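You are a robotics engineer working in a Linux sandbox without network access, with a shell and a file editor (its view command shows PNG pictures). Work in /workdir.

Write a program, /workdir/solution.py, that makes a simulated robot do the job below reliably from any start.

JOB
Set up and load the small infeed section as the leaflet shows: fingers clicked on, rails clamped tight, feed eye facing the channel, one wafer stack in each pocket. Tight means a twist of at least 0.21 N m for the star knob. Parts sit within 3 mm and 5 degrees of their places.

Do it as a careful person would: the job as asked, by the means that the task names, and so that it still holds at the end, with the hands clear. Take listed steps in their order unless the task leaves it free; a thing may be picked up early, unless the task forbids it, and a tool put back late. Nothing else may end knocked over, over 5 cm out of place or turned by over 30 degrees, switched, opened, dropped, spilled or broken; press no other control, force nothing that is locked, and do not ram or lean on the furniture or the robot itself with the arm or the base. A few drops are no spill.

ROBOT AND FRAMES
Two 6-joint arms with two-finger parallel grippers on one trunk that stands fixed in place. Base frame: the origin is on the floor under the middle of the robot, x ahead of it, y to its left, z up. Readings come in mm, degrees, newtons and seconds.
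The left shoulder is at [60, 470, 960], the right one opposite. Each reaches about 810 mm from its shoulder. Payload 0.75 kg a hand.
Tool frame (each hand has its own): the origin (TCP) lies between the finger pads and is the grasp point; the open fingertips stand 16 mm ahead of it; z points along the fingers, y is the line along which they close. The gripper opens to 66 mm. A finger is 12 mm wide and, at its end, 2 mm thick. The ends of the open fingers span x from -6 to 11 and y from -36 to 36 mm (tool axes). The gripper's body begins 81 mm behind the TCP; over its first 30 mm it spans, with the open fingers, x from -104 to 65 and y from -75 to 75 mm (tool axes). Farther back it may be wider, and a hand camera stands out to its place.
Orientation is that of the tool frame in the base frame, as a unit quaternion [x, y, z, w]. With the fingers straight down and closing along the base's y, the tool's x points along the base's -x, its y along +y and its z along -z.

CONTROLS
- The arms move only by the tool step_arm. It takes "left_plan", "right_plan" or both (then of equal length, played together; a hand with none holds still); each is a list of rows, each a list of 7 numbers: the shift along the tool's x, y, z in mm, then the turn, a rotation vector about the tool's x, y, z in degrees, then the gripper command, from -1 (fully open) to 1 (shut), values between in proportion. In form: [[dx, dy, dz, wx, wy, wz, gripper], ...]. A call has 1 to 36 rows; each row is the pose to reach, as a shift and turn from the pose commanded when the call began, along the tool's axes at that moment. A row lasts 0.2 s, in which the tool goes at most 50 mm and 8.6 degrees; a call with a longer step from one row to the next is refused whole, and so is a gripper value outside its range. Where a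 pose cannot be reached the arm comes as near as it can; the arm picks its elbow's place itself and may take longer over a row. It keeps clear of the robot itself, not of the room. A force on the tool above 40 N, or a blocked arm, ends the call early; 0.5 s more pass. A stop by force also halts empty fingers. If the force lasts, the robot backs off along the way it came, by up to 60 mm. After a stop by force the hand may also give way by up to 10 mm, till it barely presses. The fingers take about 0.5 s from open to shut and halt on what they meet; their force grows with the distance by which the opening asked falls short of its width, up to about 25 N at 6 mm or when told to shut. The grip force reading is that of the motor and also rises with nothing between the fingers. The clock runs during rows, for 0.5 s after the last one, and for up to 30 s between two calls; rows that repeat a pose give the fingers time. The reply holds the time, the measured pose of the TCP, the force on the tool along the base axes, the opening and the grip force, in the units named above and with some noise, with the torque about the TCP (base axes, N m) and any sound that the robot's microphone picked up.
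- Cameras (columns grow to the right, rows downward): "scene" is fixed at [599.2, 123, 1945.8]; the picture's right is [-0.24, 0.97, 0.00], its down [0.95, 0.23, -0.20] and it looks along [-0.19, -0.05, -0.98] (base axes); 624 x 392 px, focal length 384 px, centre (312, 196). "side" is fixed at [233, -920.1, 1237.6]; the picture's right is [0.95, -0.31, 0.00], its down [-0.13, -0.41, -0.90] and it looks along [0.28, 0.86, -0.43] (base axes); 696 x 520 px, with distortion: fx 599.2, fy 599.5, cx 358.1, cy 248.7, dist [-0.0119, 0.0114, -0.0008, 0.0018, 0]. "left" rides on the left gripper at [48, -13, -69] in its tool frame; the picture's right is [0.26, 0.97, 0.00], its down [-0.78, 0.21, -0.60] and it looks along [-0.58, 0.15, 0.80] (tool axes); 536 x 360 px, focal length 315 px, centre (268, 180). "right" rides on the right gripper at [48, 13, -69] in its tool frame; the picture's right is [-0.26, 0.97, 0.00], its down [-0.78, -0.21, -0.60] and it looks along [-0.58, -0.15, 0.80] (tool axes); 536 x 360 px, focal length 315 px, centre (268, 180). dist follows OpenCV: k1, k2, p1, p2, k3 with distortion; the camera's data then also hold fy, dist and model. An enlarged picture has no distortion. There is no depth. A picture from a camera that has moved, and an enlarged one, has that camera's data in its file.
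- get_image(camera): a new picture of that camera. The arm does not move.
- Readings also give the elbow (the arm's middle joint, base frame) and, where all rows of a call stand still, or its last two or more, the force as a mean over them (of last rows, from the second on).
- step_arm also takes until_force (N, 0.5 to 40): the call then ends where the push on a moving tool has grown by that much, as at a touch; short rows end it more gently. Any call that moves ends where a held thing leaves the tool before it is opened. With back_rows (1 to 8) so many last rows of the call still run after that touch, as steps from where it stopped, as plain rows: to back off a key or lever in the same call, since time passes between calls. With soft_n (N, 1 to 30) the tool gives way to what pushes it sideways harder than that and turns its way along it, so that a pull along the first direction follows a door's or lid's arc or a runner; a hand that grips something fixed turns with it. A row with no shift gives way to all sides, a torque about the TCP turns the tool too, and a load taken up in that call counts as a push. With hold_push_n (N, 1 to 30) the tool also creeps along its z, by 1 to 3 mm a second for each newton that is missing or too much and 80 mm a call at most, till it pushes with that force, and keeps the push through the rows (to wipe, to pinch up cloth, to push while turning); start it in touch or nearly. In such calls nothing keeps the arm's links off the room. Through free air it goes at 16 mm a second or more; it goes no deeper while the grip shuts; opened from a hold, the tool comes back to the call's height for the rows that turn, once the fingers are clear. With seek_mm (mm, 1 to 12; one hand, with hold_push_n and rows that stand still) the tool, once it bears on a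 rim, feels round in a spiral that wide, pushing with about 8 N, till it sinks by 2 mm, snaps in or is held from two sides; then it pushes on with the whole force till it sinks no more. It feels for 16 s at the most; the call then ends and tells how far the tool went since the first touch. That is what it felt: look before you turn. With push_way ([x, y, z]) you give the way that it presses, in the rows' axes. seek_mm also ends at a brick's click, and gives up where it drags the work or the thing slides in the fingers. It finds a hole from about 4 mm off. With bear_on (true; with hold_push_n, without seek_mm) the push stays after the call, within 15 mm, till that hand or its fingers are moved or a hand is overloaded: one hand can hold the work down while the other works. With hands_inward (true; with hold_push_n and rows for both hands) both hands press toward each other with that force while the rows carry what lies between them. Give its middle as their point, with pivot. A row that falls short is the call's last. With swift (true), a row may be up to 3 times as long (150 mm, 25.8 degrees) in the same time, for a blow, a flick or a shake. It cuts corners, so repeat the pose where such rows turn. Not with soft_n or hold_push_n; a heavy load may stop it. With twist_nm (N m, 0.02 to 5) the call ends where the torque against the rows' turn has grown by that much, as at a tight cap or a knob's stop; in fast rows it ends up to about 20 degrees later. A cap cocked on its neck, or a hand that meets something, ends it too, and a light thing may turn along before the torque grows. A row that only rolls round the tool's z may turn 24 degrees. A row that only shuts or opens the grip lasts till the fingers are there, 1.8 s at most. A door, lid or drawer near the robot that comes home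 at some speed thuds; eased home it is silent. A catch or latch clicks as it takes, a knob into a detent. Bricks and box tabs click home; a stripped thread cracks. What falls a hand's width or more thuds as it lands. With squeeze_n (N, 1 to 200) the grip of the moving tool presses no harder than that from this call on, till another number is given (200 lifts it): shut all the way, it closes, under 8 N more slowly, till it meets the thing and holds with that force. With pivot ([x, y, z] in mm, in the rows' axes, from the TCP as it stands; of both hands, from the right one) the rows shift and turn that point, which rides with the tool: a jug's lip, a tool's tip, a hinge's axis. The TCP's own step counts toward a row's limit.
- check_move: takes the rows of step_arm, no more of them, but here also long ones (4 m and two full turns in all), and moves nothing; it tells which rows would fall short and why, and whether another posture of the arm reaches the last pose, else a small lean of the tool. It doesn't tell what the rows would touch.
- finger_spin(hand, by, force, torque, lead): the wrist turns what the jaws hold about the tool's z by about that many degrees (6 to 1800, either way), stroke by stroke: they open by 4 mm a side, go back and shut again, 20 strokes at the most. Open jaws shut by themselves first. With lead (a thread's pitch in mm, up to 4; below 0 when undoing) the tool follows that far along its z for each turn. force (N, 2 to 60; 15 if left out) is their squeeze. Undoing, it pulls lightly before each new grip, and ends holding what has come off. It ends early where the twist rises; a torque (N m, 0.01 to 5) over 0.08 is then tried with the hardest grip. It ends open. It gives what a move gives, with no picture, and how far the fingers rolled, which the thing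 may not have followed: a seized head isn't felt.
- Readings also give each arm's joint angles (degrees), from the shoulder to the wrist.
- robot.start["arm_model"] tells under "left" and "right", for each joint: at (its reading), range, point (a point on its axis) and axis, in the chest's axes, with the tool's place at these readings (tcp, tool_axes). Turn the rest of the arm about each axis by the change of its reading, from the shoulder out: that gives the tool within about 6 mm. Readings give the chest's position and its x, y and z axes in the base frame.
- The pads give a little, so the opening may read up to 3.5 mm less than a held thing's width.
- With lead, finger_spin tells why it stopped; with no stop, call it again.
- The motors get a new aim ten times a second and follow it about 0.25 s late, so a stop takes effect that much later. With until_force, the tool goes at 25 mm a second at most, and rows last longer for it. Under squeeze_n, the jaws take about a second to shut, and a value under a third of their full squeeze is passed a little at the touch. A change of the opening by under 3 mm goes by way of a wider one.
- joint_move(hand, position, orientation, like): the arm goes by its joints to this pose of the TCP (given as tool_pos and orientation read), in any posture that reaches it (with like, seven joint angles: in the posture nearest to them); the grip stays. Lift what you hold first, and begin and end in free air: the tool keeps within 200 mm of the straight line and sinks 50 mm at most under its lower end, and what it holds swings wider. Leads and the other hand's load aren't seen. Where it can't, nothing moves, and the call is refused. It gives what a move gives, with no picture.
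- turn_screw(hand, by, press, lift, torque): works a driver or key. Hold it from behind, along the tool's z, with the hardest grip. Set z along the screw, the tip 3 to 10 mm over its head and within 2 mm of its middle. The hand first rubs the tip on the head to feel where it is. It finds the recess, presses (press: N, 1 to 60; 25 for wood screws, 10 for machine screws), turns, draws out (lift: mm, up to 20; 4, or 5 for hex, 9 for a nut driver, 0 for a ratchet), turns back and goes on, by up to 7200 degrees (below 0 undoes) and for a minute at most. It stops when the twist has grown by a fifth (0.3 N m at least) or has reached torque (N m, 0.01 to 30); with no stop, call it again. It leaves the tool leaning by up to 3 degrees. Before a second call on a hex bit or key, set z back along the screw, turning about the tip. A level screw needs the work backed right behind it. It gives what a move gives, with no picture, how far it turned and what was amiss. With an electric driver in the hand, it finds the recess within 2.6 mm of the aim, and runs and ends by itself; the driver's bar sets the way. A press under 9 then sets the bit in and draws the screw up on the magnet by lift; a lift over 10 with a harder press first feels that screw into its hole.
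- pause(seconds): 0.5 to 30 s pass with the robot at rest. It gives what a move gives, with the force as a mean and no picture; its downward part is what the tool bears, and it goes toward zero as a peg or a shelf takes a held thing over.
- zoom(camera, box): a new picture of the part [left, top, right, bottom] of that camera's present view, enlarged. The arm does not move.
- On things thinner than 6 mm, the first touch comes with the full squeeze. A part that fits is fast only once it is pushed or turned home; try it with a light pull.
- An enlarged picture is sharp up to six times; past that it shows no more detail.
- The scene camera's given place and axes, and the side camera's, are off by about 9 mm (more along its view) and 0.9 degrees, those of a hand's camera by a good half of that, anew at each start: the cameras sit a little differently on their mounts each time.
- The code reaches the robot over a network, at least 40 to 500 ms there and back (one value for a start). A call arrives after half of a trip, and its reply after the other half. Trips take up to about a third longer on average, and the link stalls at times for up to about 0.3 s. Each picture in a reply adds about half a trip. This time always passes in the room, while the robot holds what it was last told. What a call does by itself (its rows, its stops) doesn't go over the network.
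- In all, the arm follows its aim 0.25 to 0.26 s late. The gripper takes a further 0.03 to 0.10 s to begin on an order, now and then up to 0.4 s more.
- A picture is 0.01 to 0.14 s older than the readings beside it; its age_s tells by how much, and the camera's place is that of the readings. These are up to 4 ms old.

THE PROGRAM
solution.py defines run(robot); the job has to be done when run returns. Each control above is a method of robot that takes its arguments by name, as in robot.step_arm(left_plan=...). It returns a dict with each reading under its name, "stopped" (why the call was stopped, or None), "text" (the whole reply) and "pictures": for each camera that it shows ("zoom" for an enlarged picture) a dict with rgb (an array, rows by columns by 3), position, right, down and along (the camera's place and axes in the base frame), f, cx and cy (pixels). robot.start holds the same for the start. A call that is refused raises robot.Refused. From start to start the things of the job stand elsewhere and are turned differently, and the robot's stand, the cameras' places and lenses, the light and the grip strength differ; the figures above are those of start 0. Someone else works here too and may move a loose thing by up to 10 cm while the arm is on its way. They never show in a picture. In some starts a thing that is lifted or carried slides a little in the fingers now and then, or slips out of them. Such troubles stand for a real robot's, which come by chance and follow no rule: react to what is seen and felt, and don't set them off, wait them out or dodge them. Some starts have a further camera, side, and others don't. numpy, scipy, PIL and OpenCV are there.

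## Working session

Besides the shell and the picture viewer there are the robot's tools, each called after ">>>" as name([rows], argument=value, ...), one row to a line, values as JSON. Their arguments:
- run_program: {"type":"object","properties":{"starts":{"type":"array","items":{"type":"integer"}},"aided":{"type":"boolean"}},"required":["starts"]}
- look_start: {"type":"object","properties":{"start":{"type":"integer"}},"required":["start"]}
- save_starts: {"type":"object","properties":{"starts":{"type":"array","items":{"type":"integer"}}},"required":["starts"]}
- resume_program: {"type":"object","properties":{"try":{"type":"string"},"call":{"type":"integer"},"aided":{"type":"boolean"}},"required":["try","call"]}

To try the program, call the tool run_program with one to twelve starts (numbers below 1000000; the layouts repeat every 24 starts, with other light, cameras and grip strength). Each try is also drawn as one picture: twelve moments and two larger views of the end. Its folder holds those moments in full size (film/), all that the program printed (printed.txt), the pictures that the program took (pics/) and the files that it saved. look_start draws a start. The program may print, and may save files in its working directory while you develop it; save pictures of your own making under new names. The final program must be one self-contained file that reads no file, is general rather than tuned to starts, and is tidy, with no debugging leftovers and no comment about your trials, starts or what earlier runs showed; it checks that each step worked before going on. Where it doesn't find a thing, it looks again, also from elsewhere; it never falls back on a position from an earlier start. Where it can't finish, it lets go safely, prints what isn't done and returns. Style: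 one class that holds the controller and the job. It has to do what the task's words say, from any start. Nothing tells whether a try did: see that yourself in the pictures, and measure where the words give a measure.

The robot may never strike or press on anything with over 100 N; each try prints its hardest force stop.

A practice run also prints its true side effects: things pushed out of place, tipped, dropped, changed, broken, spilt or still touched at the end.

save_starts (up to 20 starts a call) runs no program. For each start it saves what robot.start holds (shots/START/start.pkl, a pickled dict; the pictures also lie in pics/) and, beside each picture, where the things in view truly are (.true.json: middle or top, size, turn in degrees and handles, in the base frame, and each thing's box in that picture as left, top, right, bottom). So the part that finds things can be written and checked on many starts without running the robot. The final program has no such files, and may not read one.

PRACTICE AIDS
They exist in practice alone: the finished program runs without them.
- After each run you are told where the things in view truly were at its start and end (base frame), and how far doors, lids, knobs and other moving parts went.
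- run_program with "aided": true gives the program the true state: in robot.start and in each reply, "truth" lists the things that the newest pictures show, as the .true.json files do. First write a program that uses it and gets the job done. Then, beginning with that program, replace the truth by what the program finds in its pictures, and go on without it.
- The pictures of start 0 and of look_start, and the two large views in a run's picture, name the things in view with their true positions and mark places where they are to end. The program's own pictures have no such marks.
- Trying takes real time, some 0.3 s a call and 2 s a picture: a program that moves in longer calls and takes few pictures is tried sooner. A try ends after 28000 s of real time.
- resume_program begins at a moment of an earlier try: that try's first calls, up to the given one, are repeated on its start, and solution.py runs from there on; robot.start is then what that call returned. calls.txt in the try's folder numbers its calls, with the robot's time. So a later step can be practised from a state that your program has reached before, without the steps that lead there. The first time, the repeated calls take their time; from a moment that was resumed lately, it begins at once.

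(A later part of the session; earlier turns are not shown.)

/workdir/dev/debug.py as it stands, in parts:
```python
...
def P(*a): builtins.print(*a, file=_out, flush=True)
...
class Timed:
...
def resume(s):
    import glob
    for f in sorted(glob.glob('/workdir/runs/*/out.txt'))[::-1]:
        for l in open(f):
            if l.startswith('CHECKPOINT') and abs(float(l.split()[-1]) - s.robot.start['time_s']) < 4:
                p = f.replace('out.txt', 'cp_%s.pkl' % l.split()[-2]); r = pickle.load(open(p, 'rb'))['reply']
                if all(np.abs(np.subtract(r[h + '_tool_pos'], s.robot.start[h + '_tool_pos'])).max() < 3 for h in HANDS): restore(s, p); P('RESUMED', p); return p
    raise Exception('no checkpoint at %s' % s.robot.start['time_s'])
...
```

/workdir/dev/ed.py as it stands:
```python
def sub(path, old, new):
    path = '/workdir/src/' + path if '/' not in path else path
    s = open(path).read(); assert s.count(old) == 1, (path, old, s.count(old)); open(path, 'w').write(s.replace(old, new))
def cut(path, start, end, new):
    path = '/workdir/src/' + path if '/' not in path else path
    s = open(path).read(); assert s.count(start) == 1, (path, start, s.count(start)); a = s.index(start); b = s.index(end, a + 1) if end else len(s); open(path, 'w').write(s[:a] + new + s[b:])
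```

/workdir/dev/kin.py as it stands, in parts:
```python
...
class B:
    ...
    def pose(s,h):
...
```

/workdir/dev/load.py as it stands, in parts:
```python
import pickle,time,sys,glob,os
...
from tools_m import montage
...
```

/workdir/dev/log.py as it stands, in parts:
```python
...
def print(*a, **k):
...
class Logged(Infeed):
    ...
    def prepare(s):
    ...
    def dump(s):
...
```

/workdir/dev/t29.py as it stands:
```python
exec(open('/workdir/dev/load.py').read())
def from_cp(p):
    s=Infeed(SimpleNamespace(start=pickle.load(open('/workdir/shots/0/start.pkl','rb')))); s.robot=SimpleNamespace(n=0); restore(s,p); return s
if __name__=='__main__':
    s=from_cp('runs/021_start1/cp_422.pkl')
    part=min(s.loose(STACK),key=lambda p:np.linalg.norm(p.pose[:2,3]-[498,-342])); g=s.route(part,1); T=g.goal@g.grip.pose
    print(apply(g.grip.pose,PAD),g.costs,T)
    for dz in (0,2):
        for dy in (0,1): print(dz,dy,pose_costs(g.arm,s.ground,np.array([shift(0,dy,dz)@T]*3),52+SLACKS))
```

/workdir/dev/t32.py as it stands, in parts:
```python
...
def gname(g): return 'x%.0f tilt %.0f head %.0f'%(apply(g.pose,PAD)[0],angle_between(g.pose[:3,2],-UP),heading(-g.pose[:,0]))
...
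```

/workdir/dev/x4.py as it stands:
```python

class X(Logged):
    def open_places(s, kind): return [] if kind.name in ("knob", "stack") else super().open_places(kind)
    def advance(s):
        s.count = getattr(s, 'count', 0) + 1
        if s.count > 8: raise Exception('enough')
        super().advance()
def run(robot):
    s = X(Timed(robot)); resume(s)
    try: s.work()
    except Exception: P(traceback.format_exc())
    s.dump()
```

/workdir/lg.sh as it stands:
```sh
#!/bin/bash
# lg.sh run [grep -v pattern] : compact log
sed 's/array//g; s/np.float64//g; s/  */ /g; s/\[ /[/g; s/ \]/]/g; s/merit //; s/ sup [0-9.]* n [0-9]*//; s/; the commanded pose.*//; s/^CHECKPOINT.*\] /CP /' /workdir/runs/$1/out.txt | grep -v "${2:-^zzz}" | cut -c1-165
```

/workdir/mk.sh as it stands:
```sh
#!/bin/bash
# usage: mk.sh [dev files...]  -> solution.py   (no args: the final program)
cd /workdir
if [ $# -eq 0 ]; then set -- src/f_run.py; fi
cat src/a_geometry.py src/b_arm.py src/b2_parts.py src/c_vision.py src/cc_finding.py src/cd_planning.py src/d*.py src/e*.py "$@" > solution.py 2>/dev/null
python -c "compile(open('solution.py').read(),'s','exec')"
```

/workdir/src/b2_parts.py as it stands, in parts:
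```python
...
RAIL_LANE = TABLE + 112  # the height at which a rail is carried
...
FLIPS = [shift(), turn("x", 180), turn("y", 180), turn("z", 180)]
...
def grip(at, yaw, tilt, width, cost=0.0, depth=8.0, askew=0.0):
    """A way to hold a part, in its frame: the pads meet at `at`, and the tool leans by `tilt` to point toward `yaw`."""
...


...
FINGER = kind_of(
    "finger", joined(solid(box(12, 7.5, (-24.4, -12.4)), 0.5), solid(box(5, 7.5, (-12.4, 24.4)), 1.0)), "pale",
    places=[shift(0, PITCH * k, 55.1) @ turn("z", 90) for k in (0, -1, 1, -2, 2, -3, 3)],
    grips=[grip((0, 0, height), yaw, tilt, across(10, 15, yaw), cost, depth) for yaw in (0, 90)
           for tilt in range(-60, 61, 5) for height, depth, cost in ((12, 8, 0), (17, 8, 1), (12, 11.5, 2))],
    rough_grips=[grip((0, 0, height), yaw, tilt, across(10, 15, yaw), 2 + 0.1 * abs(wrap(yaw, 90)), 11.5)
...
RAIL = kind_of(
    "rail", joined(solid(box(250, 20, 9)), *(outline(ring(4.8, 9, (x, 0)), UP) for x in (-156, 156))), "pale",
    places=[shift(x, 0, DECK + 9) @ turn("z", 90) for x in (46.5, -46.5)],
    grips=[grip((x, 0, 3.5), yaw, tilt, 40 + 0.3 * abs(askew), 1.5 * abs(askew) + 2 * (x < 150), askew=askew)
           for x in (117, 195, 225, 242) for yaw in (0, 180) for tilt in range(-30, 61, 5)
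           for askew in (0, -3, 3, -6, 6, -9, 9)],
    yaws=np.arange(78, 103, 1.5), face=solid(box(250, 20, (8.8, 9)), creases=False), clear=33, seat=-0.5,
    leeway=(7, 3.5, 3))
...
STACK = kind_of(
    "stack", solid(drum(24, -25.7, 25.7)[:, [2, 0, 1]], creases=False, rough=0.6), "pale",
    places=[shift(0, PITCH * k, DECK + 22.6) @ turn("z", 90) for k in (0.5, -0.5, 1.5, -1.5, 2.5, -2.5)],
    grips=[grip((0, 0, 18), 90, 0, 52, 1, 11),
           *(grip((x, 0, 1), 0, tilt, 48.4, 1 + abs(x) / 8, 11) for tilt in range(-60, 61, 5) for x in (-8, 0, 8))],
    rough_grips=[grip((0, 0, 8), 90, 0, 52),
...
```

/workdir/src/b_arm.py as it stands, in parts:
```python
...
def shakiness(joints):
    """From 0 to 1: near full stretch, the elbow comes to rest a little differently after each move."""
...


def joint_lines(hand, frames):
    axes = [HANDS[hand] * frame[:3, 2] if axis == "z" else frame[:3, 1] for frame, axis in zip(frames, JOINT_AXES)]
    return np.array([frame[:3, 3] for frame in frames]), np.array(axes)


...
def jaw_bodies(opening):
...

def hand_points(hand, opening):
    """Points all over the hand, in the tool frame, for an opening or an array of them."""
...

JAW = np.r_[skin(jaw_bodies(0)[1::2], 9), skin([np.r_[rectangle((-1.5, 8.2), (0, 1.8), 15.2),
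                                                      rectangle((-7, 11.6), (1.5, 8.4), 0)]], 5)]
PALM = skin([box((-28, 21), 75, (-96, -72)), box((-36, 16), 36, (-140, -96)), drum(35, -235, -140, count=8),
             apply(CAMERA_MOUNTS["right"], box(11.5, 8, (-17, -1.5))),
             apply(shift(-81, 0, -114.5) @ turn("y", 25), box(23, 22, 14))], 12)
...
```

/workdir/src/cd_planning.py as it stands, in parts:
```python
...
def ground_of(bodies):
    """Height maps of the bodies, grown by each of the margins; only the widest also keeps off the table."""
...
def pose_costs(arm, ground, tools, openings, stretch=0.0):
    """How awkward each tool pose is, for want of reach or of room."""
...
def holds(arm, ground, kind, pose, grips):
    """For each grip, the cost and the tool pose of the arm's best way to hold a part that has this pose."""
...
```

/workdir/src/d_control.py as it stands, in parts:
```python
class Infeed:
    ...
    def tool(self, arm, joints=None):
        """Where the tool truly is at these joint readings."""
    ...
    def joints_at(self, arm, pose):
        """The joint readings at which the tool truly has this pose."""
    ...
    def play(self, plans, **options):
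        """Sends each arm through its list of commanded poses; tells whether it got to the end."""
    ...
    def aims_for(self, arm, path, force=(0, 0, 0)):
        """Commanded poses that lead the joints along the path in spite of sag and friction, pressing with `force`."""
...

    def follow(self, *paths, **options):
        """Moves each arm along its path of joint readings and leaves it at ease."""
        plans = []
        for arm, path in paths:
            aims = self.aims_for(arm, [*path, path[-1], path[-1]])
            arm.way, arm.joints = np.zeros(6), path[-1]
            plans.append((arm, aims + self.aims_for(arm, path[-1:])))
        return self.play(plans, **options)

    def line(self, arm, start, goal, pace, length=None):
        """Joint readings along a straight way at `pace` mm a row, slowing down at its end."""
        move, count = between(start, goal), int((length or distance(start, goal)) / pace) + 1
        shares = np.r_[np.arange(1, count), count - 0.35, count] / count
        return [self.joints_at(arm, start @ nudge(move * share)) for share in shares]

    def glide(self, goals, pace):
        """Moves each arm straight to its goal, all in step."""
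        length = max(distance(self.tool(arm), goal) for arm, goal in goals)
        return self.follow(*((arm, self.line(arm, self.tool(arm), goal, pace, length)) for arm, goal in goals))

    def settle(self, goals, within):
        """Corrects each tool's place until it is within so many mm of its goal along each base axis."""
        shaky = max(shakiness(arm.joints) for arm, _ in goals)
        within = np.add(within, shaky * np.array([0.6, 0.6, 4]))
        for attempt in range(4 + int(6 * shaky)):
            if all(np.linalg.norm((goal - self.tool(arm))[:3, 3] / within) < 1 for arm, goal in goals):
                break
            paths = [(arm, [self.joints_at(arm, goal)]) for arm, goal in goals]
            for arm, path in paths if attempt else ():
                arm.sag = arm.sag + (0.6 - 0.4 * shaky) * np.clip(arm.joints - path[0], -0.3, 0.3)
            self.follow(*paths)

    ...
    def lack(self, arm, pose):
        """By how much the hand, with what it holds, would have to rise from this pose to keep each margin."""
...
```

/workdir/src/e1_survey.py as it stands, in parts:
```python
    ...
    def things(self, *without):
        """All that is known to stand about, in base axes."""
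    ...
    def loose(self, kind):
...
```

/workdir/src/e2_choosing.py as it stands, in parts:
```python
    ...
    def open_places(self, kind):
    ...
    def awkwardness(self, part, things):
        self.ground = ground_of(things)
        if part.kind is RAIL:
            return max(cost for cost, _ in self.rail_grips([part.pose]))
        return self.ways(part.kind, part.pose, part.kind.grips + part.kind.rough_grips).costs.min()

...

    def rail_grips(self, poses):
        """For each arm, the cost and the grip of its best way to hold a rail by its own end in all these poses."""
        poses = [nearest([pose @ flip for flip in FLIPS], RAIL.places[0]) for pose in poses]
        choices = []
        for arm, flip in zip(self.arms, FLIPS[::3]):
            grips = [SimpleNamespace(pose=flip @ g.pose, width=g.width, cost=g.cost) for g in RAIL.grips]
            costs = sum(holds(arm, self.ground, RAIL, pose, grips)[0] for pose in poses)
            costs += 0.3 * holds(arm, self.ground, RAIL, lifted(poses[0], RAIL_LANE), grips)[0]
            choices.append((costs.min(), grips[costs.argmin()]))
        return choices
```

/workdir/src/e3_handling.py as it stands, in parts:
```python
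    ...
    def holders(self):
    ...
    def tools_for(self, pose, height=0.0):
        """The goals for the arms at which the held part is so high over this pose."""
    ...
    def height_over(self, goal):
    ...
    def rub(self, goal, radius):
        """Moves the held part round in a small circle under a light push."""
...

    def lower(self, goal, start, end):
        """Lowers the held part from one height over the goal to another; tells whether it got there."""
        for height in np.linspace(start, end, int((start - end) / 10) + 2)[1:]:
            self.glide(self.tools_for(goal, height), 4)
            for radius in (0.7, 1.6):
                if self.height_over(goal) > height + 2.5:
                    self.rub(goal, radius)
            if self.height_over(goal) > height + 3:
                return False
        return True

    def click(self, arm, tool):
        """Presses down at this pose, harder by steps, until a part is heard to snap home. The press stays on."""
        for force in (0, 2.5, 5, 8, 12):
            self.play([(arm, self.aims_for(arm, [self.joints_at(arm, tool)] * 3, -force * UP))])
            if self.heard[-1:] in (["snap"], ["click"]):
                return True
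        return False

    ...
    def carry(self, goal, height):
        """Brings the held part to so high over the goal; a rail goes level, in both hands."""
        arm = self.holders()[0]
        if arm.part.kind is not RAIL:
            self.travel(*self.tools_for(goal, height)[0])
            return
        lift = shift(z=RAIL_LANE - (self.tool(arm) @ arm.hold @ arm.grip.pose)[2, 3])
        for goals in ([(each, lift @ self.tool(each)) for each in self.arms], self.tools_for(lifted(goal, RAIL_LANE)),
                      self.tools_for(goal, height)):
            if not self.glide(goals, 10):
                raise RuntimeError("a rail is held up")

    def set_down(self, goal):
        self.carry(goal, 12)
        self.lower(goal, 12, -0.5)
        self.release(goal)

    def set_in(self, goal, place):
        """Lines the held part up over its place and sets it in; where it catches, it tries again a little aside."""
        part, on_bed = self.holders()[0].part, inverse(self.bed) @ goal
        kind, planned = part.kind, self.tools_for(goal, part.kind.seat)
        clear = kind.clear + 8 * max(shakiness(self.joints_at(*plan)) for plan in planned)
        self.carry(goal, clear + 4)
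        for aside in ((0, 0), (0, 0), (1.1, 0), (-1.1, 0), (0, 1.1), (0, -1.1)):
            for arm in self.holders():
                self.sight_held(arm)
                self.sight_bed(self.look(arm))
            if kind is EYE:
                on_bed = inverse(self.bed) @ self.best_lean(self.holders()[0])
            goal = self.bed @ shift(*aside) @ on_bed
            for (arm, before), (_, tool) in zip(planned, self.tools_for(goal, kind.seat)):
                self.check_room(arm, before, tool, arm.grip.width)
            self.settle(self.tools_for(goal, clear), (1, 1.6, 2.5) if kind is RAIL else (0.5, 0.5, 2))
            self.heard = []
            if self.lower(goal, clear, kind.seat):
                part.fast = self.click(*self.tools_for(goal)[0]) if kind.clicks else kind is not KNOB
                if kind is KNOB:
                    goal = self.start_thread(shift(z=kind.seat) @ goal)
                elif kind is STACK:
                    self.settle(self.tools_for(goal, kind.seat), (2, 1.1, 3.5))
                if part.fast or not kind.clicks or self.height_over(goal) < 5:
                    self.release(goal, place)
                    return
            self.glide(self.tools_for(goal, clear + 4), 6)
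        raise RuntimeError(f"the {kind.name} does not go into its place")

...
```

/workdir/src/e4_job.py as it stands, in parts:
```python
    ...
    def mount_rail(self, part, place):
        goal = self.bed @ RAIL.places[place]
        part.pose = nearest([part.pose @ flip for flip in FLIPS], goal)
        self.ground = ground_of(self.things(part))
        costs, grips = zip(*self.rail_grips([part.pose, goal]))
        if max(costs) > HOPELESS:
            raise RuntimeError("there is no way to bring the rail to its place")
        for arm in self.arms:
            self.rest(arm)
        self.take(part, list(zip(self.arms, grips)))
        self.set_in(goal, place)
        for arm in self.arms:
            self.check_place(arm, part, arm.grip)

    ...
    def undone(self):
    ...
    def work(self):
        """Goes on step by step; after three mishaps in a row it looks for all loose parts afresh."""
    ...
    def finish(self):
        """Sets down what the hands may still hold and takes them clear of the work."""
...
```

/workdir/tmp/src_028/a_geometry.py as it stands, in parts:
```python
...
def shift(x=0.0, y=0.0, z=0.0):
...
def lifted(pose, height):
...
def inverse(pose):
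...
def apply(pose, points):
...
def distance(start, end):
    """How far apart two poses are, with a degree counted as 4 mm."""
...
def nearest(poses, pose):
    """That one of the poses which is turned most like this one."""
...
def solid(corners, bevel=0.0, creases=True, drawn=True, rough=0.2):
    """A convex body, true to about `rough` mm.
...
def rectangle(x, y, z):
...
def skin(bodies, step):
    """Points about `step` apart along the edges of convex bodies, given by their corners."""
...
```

```bash
cd /workdir; python - <<'EOF'
exec(open('/workdir/dev/ed.py').read())
cut('d_control.py','''    def follow(self''','''    def line(self''','''    def follow(self, *paths, **options):
        """Moves each arm along its path of joint readings and leaves it at ease, unless that would shake it."""
        plans = [(arm, self.aims_for(arm, path)) for arm, path in paths]
        for (arm, aims), (_, path) in zip(plans, () if end_shaky(paths) else paths):
            arm.way, arm.joints = np.zeros(6), path[-1]
            aims += [aims[-1], aims[-1], *self.aims_for(arm, path[-1:])]
        return self.play(plans, **options)

''')
cut('d_control.py','''    def glide(self''','''    def settle(self''','''    def glide(self, goals, pace):
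        """Moves each arm straight to its goal, all in step; a shaky arm arrives best with one long last row."""
        length = max(distance(self.tool(arm), goal) for arm, goal in goals)
        paths = [(arm, self.line(arm, self.tool(arm), goal, pace, length)) for arm, goal in goals]
        return self.follow(*((arm, path[:-3] + path[-1:] if end_shaky(paths) else path) for arm, path in paths))

''')
sub('b_arm.py','''def joint_lines(''','''def end_shaky(paths):
    return any(shakiness(path[-1]) > 0.06 for _, path in paths)


def joint_lines(''')
cut('e3_handling.py','''    def lower(self''','''    def click(self''','''    def lower(self, goal, start, end):
        """Lowers the held part from one height over the goal to another; tells whether it got there."""
        lag = 7.0 if self.holders()[0].part.kind is RAIL else 2.5
        for height in np.linspace(start, end, int((start - end) / 10) + 2)[1:]:
            self.glide(self.tools_for(goal, height), 4)
            for radius in (0.7, 1.6):
                if self.height_over(goal) > height + lag:
                    self.rub(goal, radius)
            if self.height_over(goal) > height + lag + 0.5:
                return False
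        return True

''')
cut('e3_handling.py','''        lift = shift(z=RAIL_LANE''','''    def set_down''','''        lane = self.tools_for(lifted(goal, RAIL_LANE))
        for goals in ([(each, lifted(self.tool(each), tool[2, 3])) for each, tool in lane], lane,
                      self.tools_for(goal, height)):
            if not any(self.glide(goals, 10) for _ in range(3)):
                raise RuntimeError("a rail is held up")
            self.settle(goals, 5)

''')
sub('e3_handling.py','''                elif kind is STACK:
                    self.settle(self.tools_for(goal, kind.seat), (2, 1.1, 3.5))''','''                elif not kind.clicks:
                    self.settle(self.tools_for(goal, kind.seat), (2, 1.1, 3.5) if kind is STACK else 4)''')
cut('b2_parts.py','''    grips=[grip((x, 0, 3.5), yaw, tilt, 40''','''    yaws=np.arange(78''','''    grips=[*(grip((x, 0, 3.5), yaw, tilt, 40 + 0.3 * abs(askew), 1.5 * abs(askew) + 2 * (x < 150), askew=askew)
             for x in (117, 195, 225, 242) for yaw in (0, 180) for tilt in range(-30, 61, 5)
             for askew in (0, -3, 3, -6, 6, -9, 9)),
           *(grip((241, 0, 3.5), yaw + aside, tilt, 40 + 0.3 * abs(aside), 0.5 + 0.1 * abs(aside))
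             for yaw in (0, 180) for tilt in range(40, 61, 5) for aside in (-12, -9, -6, 6, 9, 12))],
''')
EOF
cat > dev/t37.py <<'EOF'
exec(open('/workdir/dev/t32.py').read().split("\nif __name__")[0])
for cp in ('028_start0/cp_318','028_start9/cp_319'):
    s=from_cp(f'runs/{cp}.pkl')
    for part in s.loose(RAIL):
      for place in (0,1):
        goal=s.bed@RAIL.places[place]; s.ground=ground_of(s.things(part))
        for arm,(c,g) in zip(s.arms,s.rail_grips([part.pose,goal])): print(cp,place,arm.name,round(c,1),gname(g),g.width,s.joints_at(arm,goal@g.pose).round(),lack(s.ground,apply(goal@g.pose,hand_points(arm.name,g.width+6))).round())
EOF
python dev/t37.py
```

```text
028_start0/cp_318 0 left 7.4 x241 tilt 40 head -171 42.7 [  6.  60.  50.  45.  64. -94.] [-4. -2. -1.  7. 30. 47.]
028_start0/cp_318 0 right 25.5 x-225 tilt 40 head -0 41.8 [ 14.  66.  36.  42.  66. -85.] [-2. -0. 22. 24. 32. 48.]
028_start0/cp_318 1 left 1.4 x195 tilt 0 head 180 40.0 [ 26.  51.  58.   2.  70. -67.] [-5. -4. -3. -2.  0. 30.]
028_start0/cp_318 1 right 1.7 x-195 tilt 10 head -0 40.0 [ 28.  55.  49.  10.  72. -62.] [-5. -3. -2. -1.  1. 25.]
028_start0/cp_318 0 left 7.5 x241 tilt 40 head -171 42.7 [  6.  60.  50.  45.  64. -94.] [-4. -2. -1.  7. 30. 47.]
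028_start0/cp_318 0 right 27.5 x-225 tilt 35 head -0 41.8 [ 15.  67.  33.  35.  68. -80.] [-1. -0. 21. 22. 31. 48.]
028_start0/cp_318 1 left 1.3 x195 tilt 0 head 180 40.0 [ 26.  51.  58.   2.  70. -67.] [-5. -4. -3. -2.  0. 30.]
028_start0/cp_318 1 right 1.7 x-195 tilt 10 head -0 40.0 [ 28.  55.  49.  10.  72. -62.] [-5. -3. -2. -1.  1. 25.]
028_start9/cp_319 0 left 3.3 x195 tilt 25 head 180 40.0 [ 19.  58.  46.  32.  68. -78.] [-4. -2. -2. -0.  2. 32.]
028_start9/cp_319 0 right 2.6 x-225 tilt 20 head 180 40.0 [17. 56. 51. 17. 71. 97.] [-4. -3. -2. -1. 24. 46.]
028_start9/cp_319 1 left 1.3 x195 tilt 0 head 180 40.0 [ 31.  46.  67.   7.  67. -58.] [-5. -4. -3. -2.  0. 23.]
028_start9/cp_319 1 right 1.4 x-195 tilt 0 head -0 40.0 [ 31.  45.  70.  -4.  67. -62.] [-5. -4. -3. -2.  0. 23.]
028_start9/cp_319 0 left 2.7 x195 tilt 25 head 180 40.0 [ 19.  58.  46.  32.  68. -78.] [-4. -2. -2. -0.  2. 32.]
028_start9/cp_319 0 right 14.3 x-117 tilt 25 head -0 40.9 [ 26.  65.  34.  19.  70. -72.] [-3. -1. -0.  1.  3. 33.]
028_start9/cp_319 1 left 1.3 x195 tilt 0 head 180 40.0 [ 31.  46.  67.   7.  67. -58.] [-5. -4. -3. -2.  0. 23.]
028_start9/cp_319 1 right 3.6 x-117 tilt 0 head -0 40.0 [ 38.  55.  51.  -4.  76. -55.] [-5. -4. -3. -2.  0. 23.]
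```

```bash
cd /workdir && cat > dev/t38.py <<'EOF'
exec(open('/workdir/dev/t32.py').read().split("\nif __name__")[0])
s=from_cp('runs/028_start0/cp_318.pkl'); arm=s.arms[1]; goal=s.bed@RAIL.places[0]
grips=[SimpleNamespace(pose=FLIPS[3]@g.pose,width=g.width,cost=g.cost) for g in RAIL.grips[-60:]]
for part in s.loose(RAIL):
    s.ground=ground_of(s.things(part)); T=nearest([part.pose@f for f in FLIPS],goal)
    c=[holds(arm,s.ground,RAIL,p,grips)[0] for p in (T,goal)]
    for k in np.argsort(c[1])[:5]: g=grips[k]; print(T[:3,3],gname(g),c[0][k].round(1),c[1][k].round(1),s.joints_at(arm,goal@g.pose).round(),[lack(s.ground,apply(p@g.pose,hand_points(arm.name,g.width+6))).round() for p in (T,goal)])
EOF
python dev/t38.py | sed 's/array//g; s/  */ /g'
```

```text
[460.37 12.35 748.97] x-241 tilt 40 head -12 95.1 6.0 [ 13. 63. 43. 42. 63. -79.] [([ 6., 7., 8., 11., 15., 28.]), ([-4., -2., -2., 25., 29., 46.])]
[460.37 12.35 748.97] x-241 tilt 45 head -9 219.5 6.4 [ 11. 65. 42. 48. 65. -85.] [([14., 16., 17., 19., 22., 35.]), ([-4., -2., -2., 23., 30., 46.])]
[460.37 12.35 748.97] x-241 tilt 40 head -9 81.2 7.0 [ 12. 65. 38. 42. 67. -80.] [([ 5., 7., 9., 11., 13., 27.]), ([-4., -2., -2., 22., 29., 46.])]
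[460.37 12.35 748.97] x-241 tilt 45 head -12 229.7 9.7 [ 11. 62. 46. 49. 61. -85.] [([14., 16., 18., 19., 23., 36.]), ([-4., -2., 5., 26., 30., 46.])]
[460.37 12.35 748.97] x-241 tilt 50 head -6 323.1 9.7 [ 10. 68. 39. 54. 69. -90.] [([21., 23., 24., 26., 29., 43.]), ([-4., -2., -2., 7., 31., 46.])]
[379.39 -31.47 748.93] x-241 tilt 40 head -12 190.3 6.0 [ 13. 63. 43. 42. 63. -79.] [([12., 18., 19., 20., 27., 46.]), ([-4., -2., -2., 25., 29., 46.])]
[379.39 -31.47 748.93] x-241 tilt 45 head -9 254.4 6.4 [ 11. 65. 42. 48. 65. -85.] [([16., 21., 22., 24., 26., 48.]), ([-4., -2., -2., 23., 30., 46.])]
[379.39 -31.47 748.93] x-241 tilt 40 head -9 193.9 7.0 [ 12. 65. 38. 42. 67. -80.] [([12., 14., 15., 21., 23., 44.]), ([-4., -2., -2., 22., 29., 46.])]
[379.39 -31.47 748.93] x-241 tilt 45 head -12 292.8 9.7 [ 11. 62. 46. 49. 61. -85.] [([19., 21., 22., 24., 30., 48.]), ([-4., -2., 5., 26., 30., 46.])]
[379.39 -31.47 748.93] x-241 tilt 50 head -6 325.9 9.7 [ 10. 68. 39. 54. 69. -90.] [([21., 22., 26., 27., 29., 47.]), ([-4., -2., -2., 7., 31., 46.])]
```

```bash
cd /workdir && python - <<'EOF'
exec(open('/workdir/dev/ed.py').read())
sub('e2_choosing.py','''self.rail_grips([part.pose]))''','''self.rail_grips(part))''')
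cut('e2_choosing.py','''    def rail_grips(self''','''        choices = []''','''    def rail_grips(self, part):
        """For each arm, the cost and the grip of its best way to bring its own end of a rail to the next place."""
        goal = self.bed @ RAIL.places[self.open_places(RAIL)[0]]
        poses = nearest([part.pose @ flip for flip in FLIPS], goal), goal
''')
sub('e4_job.py','''self.rail_grips([part.pose, goal])''','''self.rail_grips(part)''')
sub('b2_parts.py','for tilt in range(40, 61, 5) for aside','for tilt in range(30, 61, 5) for aside')
sub('/workdir/dev/x4.py','s.count > 8','s.count > 12')
EOF
./mk.sh dev/debug.py dev/log.py dev/x4.py
```

```text
(no output)
```

>>> resume_program(try="028_start0", call=318, aided=true)

```text
start 0: the program ran to its end; ended at 1079 s after 163 calls; force stops 0; side effects: none; picture: runs/033_start0/film.png
truly, at the start (base frame, mm): short guide rail middle [377.0, -34.0, 749.0], turned -94.0 degrees; short guide rail middle [459.0, 10.0, 749.0], turned -90.0 degrees; small wafer stack middle [578.0, -315.0, 764.0], turned -43.0 degrees; small wafer stack middle [478.0, -369.0, 764.0], turned 111.0 degrees; small wafer stack middle [448.0, -478.0, 764.0], turned -47.0 degrees; small wafer stack middle [405.0, -347.0, 764.0], turned -89.0 degrees; small wafer stack middle [774.0, -312.0, 764.0], turned -152.0 degrees; small wafer stack middle [673.0, -373.0, 764.0], turned -14.0 degrees; pusher finger middle [655.0, 353.0, 764.0], turned -80.0 degrees; pusher finger middle [517.0, 495.0, 764.0], turned 12.0 degrees; pusher finger middle [747.0, 413.0, 764.0], turned 25.0 degrees; pusher finger middle [694.0, 295.0, 764.0], turned 61.0 degrees; pusher finger middle [378.0, 474.0, 764.0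], turned -145.0 degrees; pusher finger middle [387.0, 337.0, 764.0], turned 129.0 degrees; pusher finger middle [520.0, 16.0, 764.0], turned 68.0 degrees; star knob middle [373.0, 389.0, 753.0], turned 138.0 degrees
truly, at the end (base frame, mm): short guide rail middle [559.0, 30.0, 795.0], turned -90.0 degrees; short guide rail middle [652.0, 30.0, 795.0], turned -90.0 degrees; small wafer stack middle [578.0, -315.0, 764.0], turned -43.0 degrees; small wafer stack middle [478.0, -369.0, 764.0], turned 111.0 degrees; small wafer stack middle [448.0, -478.0, 764.0], turned -47.0 degrees; small wafer stack middle [405.0, -347.0, 764.0], turned -89.0 degrees; small wafer stack middle [774.0, -312.0, 764.0], turned -152.0 degrees; small wafer stack middle [673.0, -373.0, 764.0], turned -14.0 degrees; pusher finger middle [605.0, 108.0, 795.0], turned -90.0 degrees; pusher finger middle [605.0, 30.0, 795.0], turned -90.0 degrees; pusher finger middle [605.0, 186.0, 795.0], turned -90.0 degrees; pusher finger middle [605.0, 264.0, 795.0], turned 89.0 degrees; pusher finger middle [605.0, -126.0, 795.0], turned -90.0 degrees; pusher finger middle [605.0, -48.0, 795.0], turned -90.0 degrees; pusher finger middle [605.0, -204.0, 795.0], turned -90.0 degrees; star knob middle [373.0, 389.0, 753.0], turned 138.0 degrees
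```

```bash
cd /workdir && ./lg.sh 033_start0 'scan\|locate.*\(stack\|knob\)' | head -90
```

```text
RESUMED /workdir/runs/031_start0/cp_318.pkl
CP 318 731.1
 locate v001 l rail True 0.79 [460.1 12.3 748.2] yaw 89.8 tilt 0.1 moved [-0.2 -0.1 -0.8] TRUE d [1.1 2.3 -0.8] -0.2 t0 
 locate v002 r rail True 0.65 [460.3 12.9 748.2] yaw 89.9 tilt 0.1 moved [0.2 0.6 0.] TRUE d [1.3 2.9 -0.8] -0.1 t0 
 take [334 771] [(43.2, 24.9, ([-1.5, 1.1, -0.3, -0.1, 0.2, 0.8])), (42.8, 25.2, ([-0.4, 0.1, -0.2, -0.1, 0. , -0.6]))]
 held v003 42.8 0.84 [0.4 0.4 -0.5 -0.3 -0.1 -1.1] 0.86 [0.4 0.3 -0.6 -0.2 -0.1 -1.2] TRUE d [0.2 3.8 -0.8] 0.1 t1
 bed v004 True 0.79 92 local [0.33 0.75 0.6] learnt [0.11 0.15 0.07]
 held v005 42.6 0.87 [-1.1 -0.1 0.1 0.8 -0.4 1.1] 0.88 [-1.2 -0.2 0.4 1.2 -0.5 1.1] TRUE d [0.5 3.4 -0.3] 0.4 t1
 bed v006 True 0.86 77 local [0.26 -0.37 -0.07] learnt [0.1 -0.15 -0.02]
 lower [351 794] True (([-0.2, 0.3, 32.4]), -7.5) (([0.3, 0.1, 35.9]), -6.2) -> (([0.1, 0.3, 1.4]), 2.8) (([-0.2, 0.2, 0.4]), 3.4)
 ! [352 795] ['heard: pop']
 withdraw [353 796] [42.7, 42.4] [(49.6, 49.7), (53.6, 53.4)]
 locate v007 l rail True 0.63 [652.5 32.2 794.5] yaw 90.2 tilt 0.1 moved [-0.2 -1.5 0.2] TRUE d [0.5 2.2 -0.5] 0.2 t0 OFF [-1.5 0.2 0.2] yaw -0.1 tilt 0.0
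 locate v008 r rail True 0.67 [652.4 33.9 794.3] yaw 90.3 tilt 0.1 moved [-0.1 1.7 -0.2] TRUE d [0.4 3.9 -0.7] 0.3 t0 OFF [0.2 0.2 0.1] yaw -0.0 tilt 0.1
CP 358 803.5
 locate v009 l finger True 0.79 [604.1 267.4 797.1] yaw -90.1 tilt 0.4 moved [-0.3 0.3 1.] TRUE d [-0.9 3.4 2.1] 0.9 t0 OFF [-0.1 0.9 2.2] yaw 179.6 tilt 0.5
 click [373 834] False 5 [-0.7 0.8 0.8] [21.9, -7.1, 9.1] pops 1
CP 374 836.1
 locate v010 r finger True 0.82 [606.9 -200.8 795.5] yaw -90.2 tilt 0.7 moved [-0. -0.3 0.6] TRUE d [1.9 3.2 0.5] -0.2 t0 OFF [-0.3 0.5 0.9] yaw 179.5 tilt 0.7
 ! [386 862] ['heard: snap']
 click [386 862] True 2 [0.6 -0.2 0.8] [2.3, 0.8, -2.4] pops 1
CP 387 864.0
 locate v011 l rail True 0.77 [378.9 -29.2 748.1] yaw 86.8 tilt 0.0 moved [-0.4 2.2 -0.8] TRUE d [1.9 4.8 -0.9] 0.8 t0 
 locate v012 r rail True 0.77 [378.3 -30.8 749.1] yaw 86.8 tilt 0.1 moved [-0.6 -1.5 1.] TRUE d [1.3 3.2 0.1] 0.8 t0 
 take [399 895] [(39.7, 25.3, ([1.7, 0.3, -0.4, -0. , 0. , 0.2])), (39.8, 25.5, ([0.5, -0.7, 0.6, 0. , 0. , -0.2]))]
 held v013 39.8 0.77 [-0.9 0.1 -0.2 0.2 -0.1 -0.3] 0.81 [-1.7 0.2 -0.3 1.3 -0. -0.3] TRUE d [1.7 3.2 -0.1] 0.4 t0
 bed v014 False 1.00 47 local [0.18 -0.18 -0.04] learnt [0. 0. 0.]
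 held v015 39.8 0.88 [0.4 -0.1 -0.2 0.2 -0.5 -0.2] 0.90 [0.6 -0.1 -0.2 0.2 -0.6 -0.2] TRUE d [1.1 2.6 0.7] 0.5 t0
 bed v016 False 0.81 48 local [0.16 -0.22 -0.12] learnt [0. 0. 0.]
 lower [410 917] True (([-0.2, 0. , 34.7]), -3.7) (([-0.1, -0.7, 33.8]), -0.4) -> (([0.5, 1. , 0.6]), 2.1) (([0.6, 0.6, 0.2]), -2.2)
 withdraw [412 921] [39.8, 39.7] [(54.0, 53.7), (54.0, 53.7)]
 locate v017 l rail False 0.30 [559.7 33.2 794.3] yaw 90.3 tilt 0.0 moved [0. 0. 0.] TRUE d [0.7 3.2 -0.7] 0.3 t0 OFF [0. 0. 0.] yaw -0.0 tilt 0.0
 locate v018 l rail True 0.98 [560.1 33.3 793.8] yaw 90.4 tilt 0.0 moved [0.5 0.1 -0.5] TRUE d [1.1 3.3 -1.2] 0.4 t0 OFF [0. -0.5 -0.5] yaw 0.1 tilt 0.0
 locate v019 r rail True 0.76 [559.5 33.7 794.3] yaw 90.4 tilt 0.0 moved [-0.6 0.4 0.5] TRUE d [0.5 3.7 -0.7] 0.4 t0 OFF [0.4 0.1 0.] yaw 0.1 tilt 0.0
CP 420 940.9
 locate v020 l eye True 0.97 [426.8 407.3 756.5] yaw 14.3 tilt 0.1 moved [1.4 0.6 0.3] [1.4 -0.6 -0.16 -0.17] 
 ROUTE [424 951] eye [427. 407. 757.] left tilt 5 head 14 w 27.4 [0. 0. 7.] -> None [376. -6. 756.] tilt 5 head -90 [0.03 0.1]
 locate v021 l eye True 0.98 [425.4 406.8 756.3] yaw 14.3 tilt 0.1 moved [-1.4 -0.4 -0.2] [1.4 -0.6 -0.73 -0.77] 
 take [433 978] [(26.9, 24.7, ([-0.7, -0.2, 0.2, 0. , -0.2, -0.1]))]
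 lower [436 988] True (([-0.4, -0.6, 9.3]), -1.8) -> (([-0.1, -0.8, -1.]), -0.9)
 withdraw [438 991] [26.9] [(41.4, 41.9)]
 ROUTE [438 991] eye [376. -6. 756.] right tilt 50 head 125 w 33.2 [2. 2. 14.] -> 0 [690. -7. 819.] tilt 64 head 35 [6.5 26.76]
 locate v022 r eye True 0.77 [376.1 -9.2 758.] yaw -88.6 tilt 0.1 moved [0. -2.8 2.2] [2.8 -1.01 -0.73 -0.77] 
 take [446 1015] [(32.5, 25.3, ([0.4, 0.3, 0.3, -0.2, -0.2, -0.]))]
 held v023 32.5 0.93 [-0. -0.2 -0. -0.4 0.8 0.5] 0.91 [-0. -0.4 0. -1.2 1. 0.6] 
 bed v024 False 0.67 27 local [0.02 0. 0.11] learnt [0. 0. 0.]
 rub 0.7 (([0.8, 0.6, 7.4]), 7.4) -> (([1.5, 0.8, 7.3]), -5.8)
 rub 1.6 (([1.5, 0.8, 7.3]), -5.8) -> (([0.5, 0.1, 2.9]), -7.8)
 lower [455 1031] True (([0.2, 0.5, 13.1]), 3.3) -> (([0.5, 0.1, 2.9]), -7.8)
 click [460 1038] False 5 [-0.2 -0.1 2.6] [11.4, 9.6, 5.0] pops 0
 withdraw [462 1041] [32.5] [(47.2, 47.4)]
 locate v025 r eye False 0.18 [690.5 -6.9 818.9] yaw 179.7 tilt 12.0 moved [0. 0. 0.] [2.8 -1.01 -0.73 -0.77] OFF [2.4 1.7 -0.3] yaw -0.6 tilt 12.0
 locate v026 r eye True 0.53 [690.6 -6.4 822.2] yaw -178.1 tilt 8.7 moved [0.1 0.4 3.3] [4.2 -1.61 -0.73 -0.77] OFF [2.3 1.3 3.] yaw 1.6 tilt 8.7
CP 468 1048.5
 locate v027 r eye True 0.46 [692.4 -5.6 820.8] yaw -176.0 tilt 3.4 moved [1.8 0.9 -1.4] [5.6 -1.91 -0.73 -0.77] OFF [0.5 0.4 1.7] yaw 3.7 tilt 3.4
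 ! [480 1077] ['heard: snap']
 click [480 1077] True 3 [-0.1 0.1 1.6] [7.2, 4.3, -2.2] pops 0
({'step_arm': (130, 137), 'zoom': (22, 12), 'get_image': (8, 7), 'joint_move': (3, 2)}, 184, 27) [481 1078]
```

```bash
cd /workdir; cat > dev/t38.py <<'EOF'
exec(open('/workdir/dev/t32.py').read().split("\nif __name__")[0])
s=from_cp('runs/033_start0/cp_358.pkl'); goal=s.bed@RAIL.places[0]; rail=[p for p in s.parts if p.kind is RAIL and p.place==0][0]; s.ground=ground_of(s.things(rail))
for arm in s.arms:
    T=goal@inverse(arm.hold); print(gname(arm.grip),arm.grip.width)
    for op in (43,49.6,53.6,57.6):
        d=min((apply(p.pose,skin(FINGER.shape.corners,1))@pl[:,:3].T+pl[:,3]).max(1).min() for p in s.parts if p.kind is FINGER for b in jaw_bodies(op) for pl in solid(apply(T,b)).planes)
        print(op,round(d,1),pose_costs(arm,s.ground,np.array([shift(z=-5)@T]),op,9),lack(s.ground,apply(T,hand_points(arm.name,op))).round())
EOF
python dev/t38.py
```

```text
x241 tilt 30 head -168 43.6
43 2.6 [34.87] [-4. -2. -1.  0. 26. 47.]
49.6 -0.4 [35.53] [-4. -2. -1. 21. 29. 47.]
53.6 -2.2 [38.26] [-3.  6. 20. 27. 32. 47.]
57.6 -4.1 [148.93] [ 4. 19. 20. 30. 34. 47.]
x-241 tilt 35 head -12 43.6
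43 3.5 [40.87] [-3. -2. -1.  0. 27. 46.]
49.6 0.5 [40.93] [-3. -2. -1. 21. 32. 46.]
53.6 -1.4 [40.97] [-3.  5. 20. 27. 34. 46.]
57.6 -3.2 [136.33] [ 3. 17. 20. 30. 34. 46.]
```

```bash
cd /workdir && python - <<'EOF'
exec(open('/workdir/dev/ed.py').read())
cut('b_arm.py','JAW = np.r_[skin','PALM = ','''JAW = np.r_[skin(jaw_bodies(0)[1::2], 9),
            skin([np.r_[rectangle((-1.5, 8.2), (0, 1.8), 15.2), rectangle((-7, 11.6), (1.5, 8.4), 0)]], 5),
            np.linspace([[3, 1.8, 15.2]] * 3, [[x, 20.6, -28] for x in (-8, 0.5, 9)], 8)[2:].reshape(-1, 3)]
''')
EOF
cat dev/t27.py; python dev/t38.py; sed -i 's/s.rail_grips(\[part.pose,goal\])/s.rail_grips(part)/; s/for place in (0,1)/for place in (0,)/' dev/t37.py; python dev/t37.py
```

```text
exec(open('/workdir/dev/load.py').read())
L=pickle.load(open('tmp/layouts.pkl','rb'))
def layout(st):
    s=Infeed(SimpleNamespace(start=pickle.load(open(f'shots/0/start.pkl','rb'))))
    mk=lambda k,T: SimpleNamespace(kind=k,pose=T,place=None,fallen=False,merit=1,sure=True,votes=np.zeros(4),trouble=0,fast=False,doubt=0,turned=0)
    if isinstance(st,str) and not st.isdigit():
        s.robot=SimpleNamespace(n=0); restore(s,min(glob.glob(f'runs/{st}/cp_*.pkl'),key=lambda f:int(f.split('_')[-1][:-4]))); return s
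    st=int(st); s.bed=L[st][0]
    s.leaflet=placed(LEAFLET_STAND,s.bed@shift(207 if s.bed[0,3]>590 else 262,0,134))
    for t in L[st][1]:
        k=[k for k in KINDS if k.name in t['name']][0]; s.parts.append(mk(k,shift(*t['centre'][:2],TABLE)@turn('z',t['yaw'])@k.rests[0]))
    for y in (0,50,-50,100,-100,150,-150):
        lf=placed(s.leaflet,shift(y=y))
        if not any(clashes(p,placed(lf,shift(-15,dy,30))) for p in s.parts for dy in(-30,30)): s.leaflet=lf; break
    rng=np.random.default_rng(st)
    for k in (KNOB,KNOB,KNOB,EYE):
        while True:
            p=np.array([rng.uniform(380,700),s.bed[1,3]+rng.uniform(300,520),TABLE])
            if all(np.linalg.norm(p-q.pose[:3,3])>60 for q in s.parts): break
        s.parts.append(mk(k,shift(*p)@turn('z',rng.uniform(0,360))@k.rests[0]))
    s.front=min(p.pose[0,3] for p in s.parts)
    return s
def tiltof(T): return round(angle_between(T[:3,2],-UP))
if __name__=='__main__':
  for st in sys.argv[1:]:
    s=layout(st); t0=time.time(); out=[]; legs=[0]
    def move(part,place=None):
        if place is None: out.append('PARK:'+part.kind.name)
        for leg in range(4):
            try: g=s.route(part,place)
            except RuntimeError as e: out.append('FAIL:%s%s%s'%(part.kind.name,part.pose[:2,3].round(),place)); part.pose,part.place=(shift(400,-600,760),None) if place is None else (s.bed@part.kind.places[place],place); return
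            legs[0]+=1
            if max(g.costs)>11: out.append('%s%s%s:%.0f/%.0f'%(part.kind.name,part.pose[:2,3].round().astype(int),'' if g.place is None else g.place,*g.costs))
            part.pose,part.place=g.goal,g.place
            if g.place==place: break
    def rail(p,place):
        s.ground=ground_of(s.things(p)); c=max(c for c,_ in s.rail_grips([p.pose,s.bed@RAIL.places[place]]))
        if c>11: out.append('rail:%.0f'%c)
        p.place=place; p.pose=s.bed@RAIL.places[place]
    s.move,s.mount_rail,s.tighten=move,rail,lambda p: setattr(p,'fast',True)
    s.press_home=s.tighten
    while s.undone(): s.advance()
    print(st,s.bed[:2,3].round(),'%ds'%(time.time()-t0),legs,' '.join(out),flush=True)
x241 tilt 30 head -168 43.6
43 2.6 [35.28] [-4. -0.  0. 10. 26. 47.]
49.6 -0.4 [61.91] [-2.  8.  9. 21. 29. 47.]
53.6 -2.2 [153.89] [ 5. 14. 20. 27. 32. 47.]
57.6 -4.1 [273.15] [12. 19. 21. 30. 34. 47.]
x-241 tilt 35 head -12 43.6
43 3.5 [40.87] [-3. -0.  0. 10. 27. 46.]
49.6 0.5 [40.93] [-3.  6.  6. 21. 32. 46.]
53.6 -1.4 [149.83] [ 4. 14. 20. 27. 34. 46.]
57.6 -3.2 [270.6] [12. 20. 21. 30. 34. 46.]
028_start0/cp_318 0 left 7.5 x241 tilt 35 head -174 41.8 [  7.  62.  43.  38.  69. -90.] [-4. -2. -1. 16. 29. 47.]
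028_start0/cp_318 0 right 22.7 x-241 tilt 35 head -12 43.6 [ 14.  64.  38.  35.  66. -73.] [-2.  8. 16. 24. 31. 46.]
028_start0/cp_318 0 left 7.5 x241 tilt 35 head -174 41.8 [  7.  62.  43.  38.  69. -90.] [-4. -2. -1. 16. 29. 47.]
028_start0/cp_318 0 right 33.6 x-242 tilt 26 head -0 41.8 [ 16.  68.  27.  24.  73. -74.] [-0.  1.  9. 18. 27. 48.]
028_start9/cp_319 0 left 3.3 x195 tilt 25 head 180 40.0 [ 19.  58.  46.  32.  68. -78.] [-4. -2. -2. -0.  2. 32.]
028_start9/cp_319 0 right 2.6 x-195 tilt 25 head -0 40.0 [ 19.  58.  48.  22.  70. -83.] [-4. -2. -2. -0.  2. 34.]
028_start9/cp_319 0 left 2.7 x195 tilt 25 head 180 40.0 [ 19.  58.  46.  32.  68. -78.] [-4. -2. -2. -0.  2. 32.]
028_start9/cp_319 0 right 14.3 x-117 tilt 25 head -0 40.9 [ 26.  65.  34.  19.  70. -72.] [-3. -1. -0.  1.  3. 33.]
```

```bash
cd /workdir && sed -i 's/s.rail_grips(\[p.pose,s.bed@RAIL.places\[place\]\])/s.rail_grips(p)/' dev/t27.py && cat > dev/full.py <<'EOF'

def run(robot):
    s = Logged(Timed(robot)); P(time.strftime('%X'))
    try:
        if robot.start['time_s'] > 1: resume(s)
        else: s.prepare()
        s.work(); s.finish()
    except Exception: P(traceback.format_exc())
    s.dump(); P(time.strftime('%X'), s.undone())
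EOF
./mk.sh dev/debug.py dev/log.py dev/full.py; df -h /workdir | tail -1
```

```text
/dev/vda        252G   22G   60G  27% /
```

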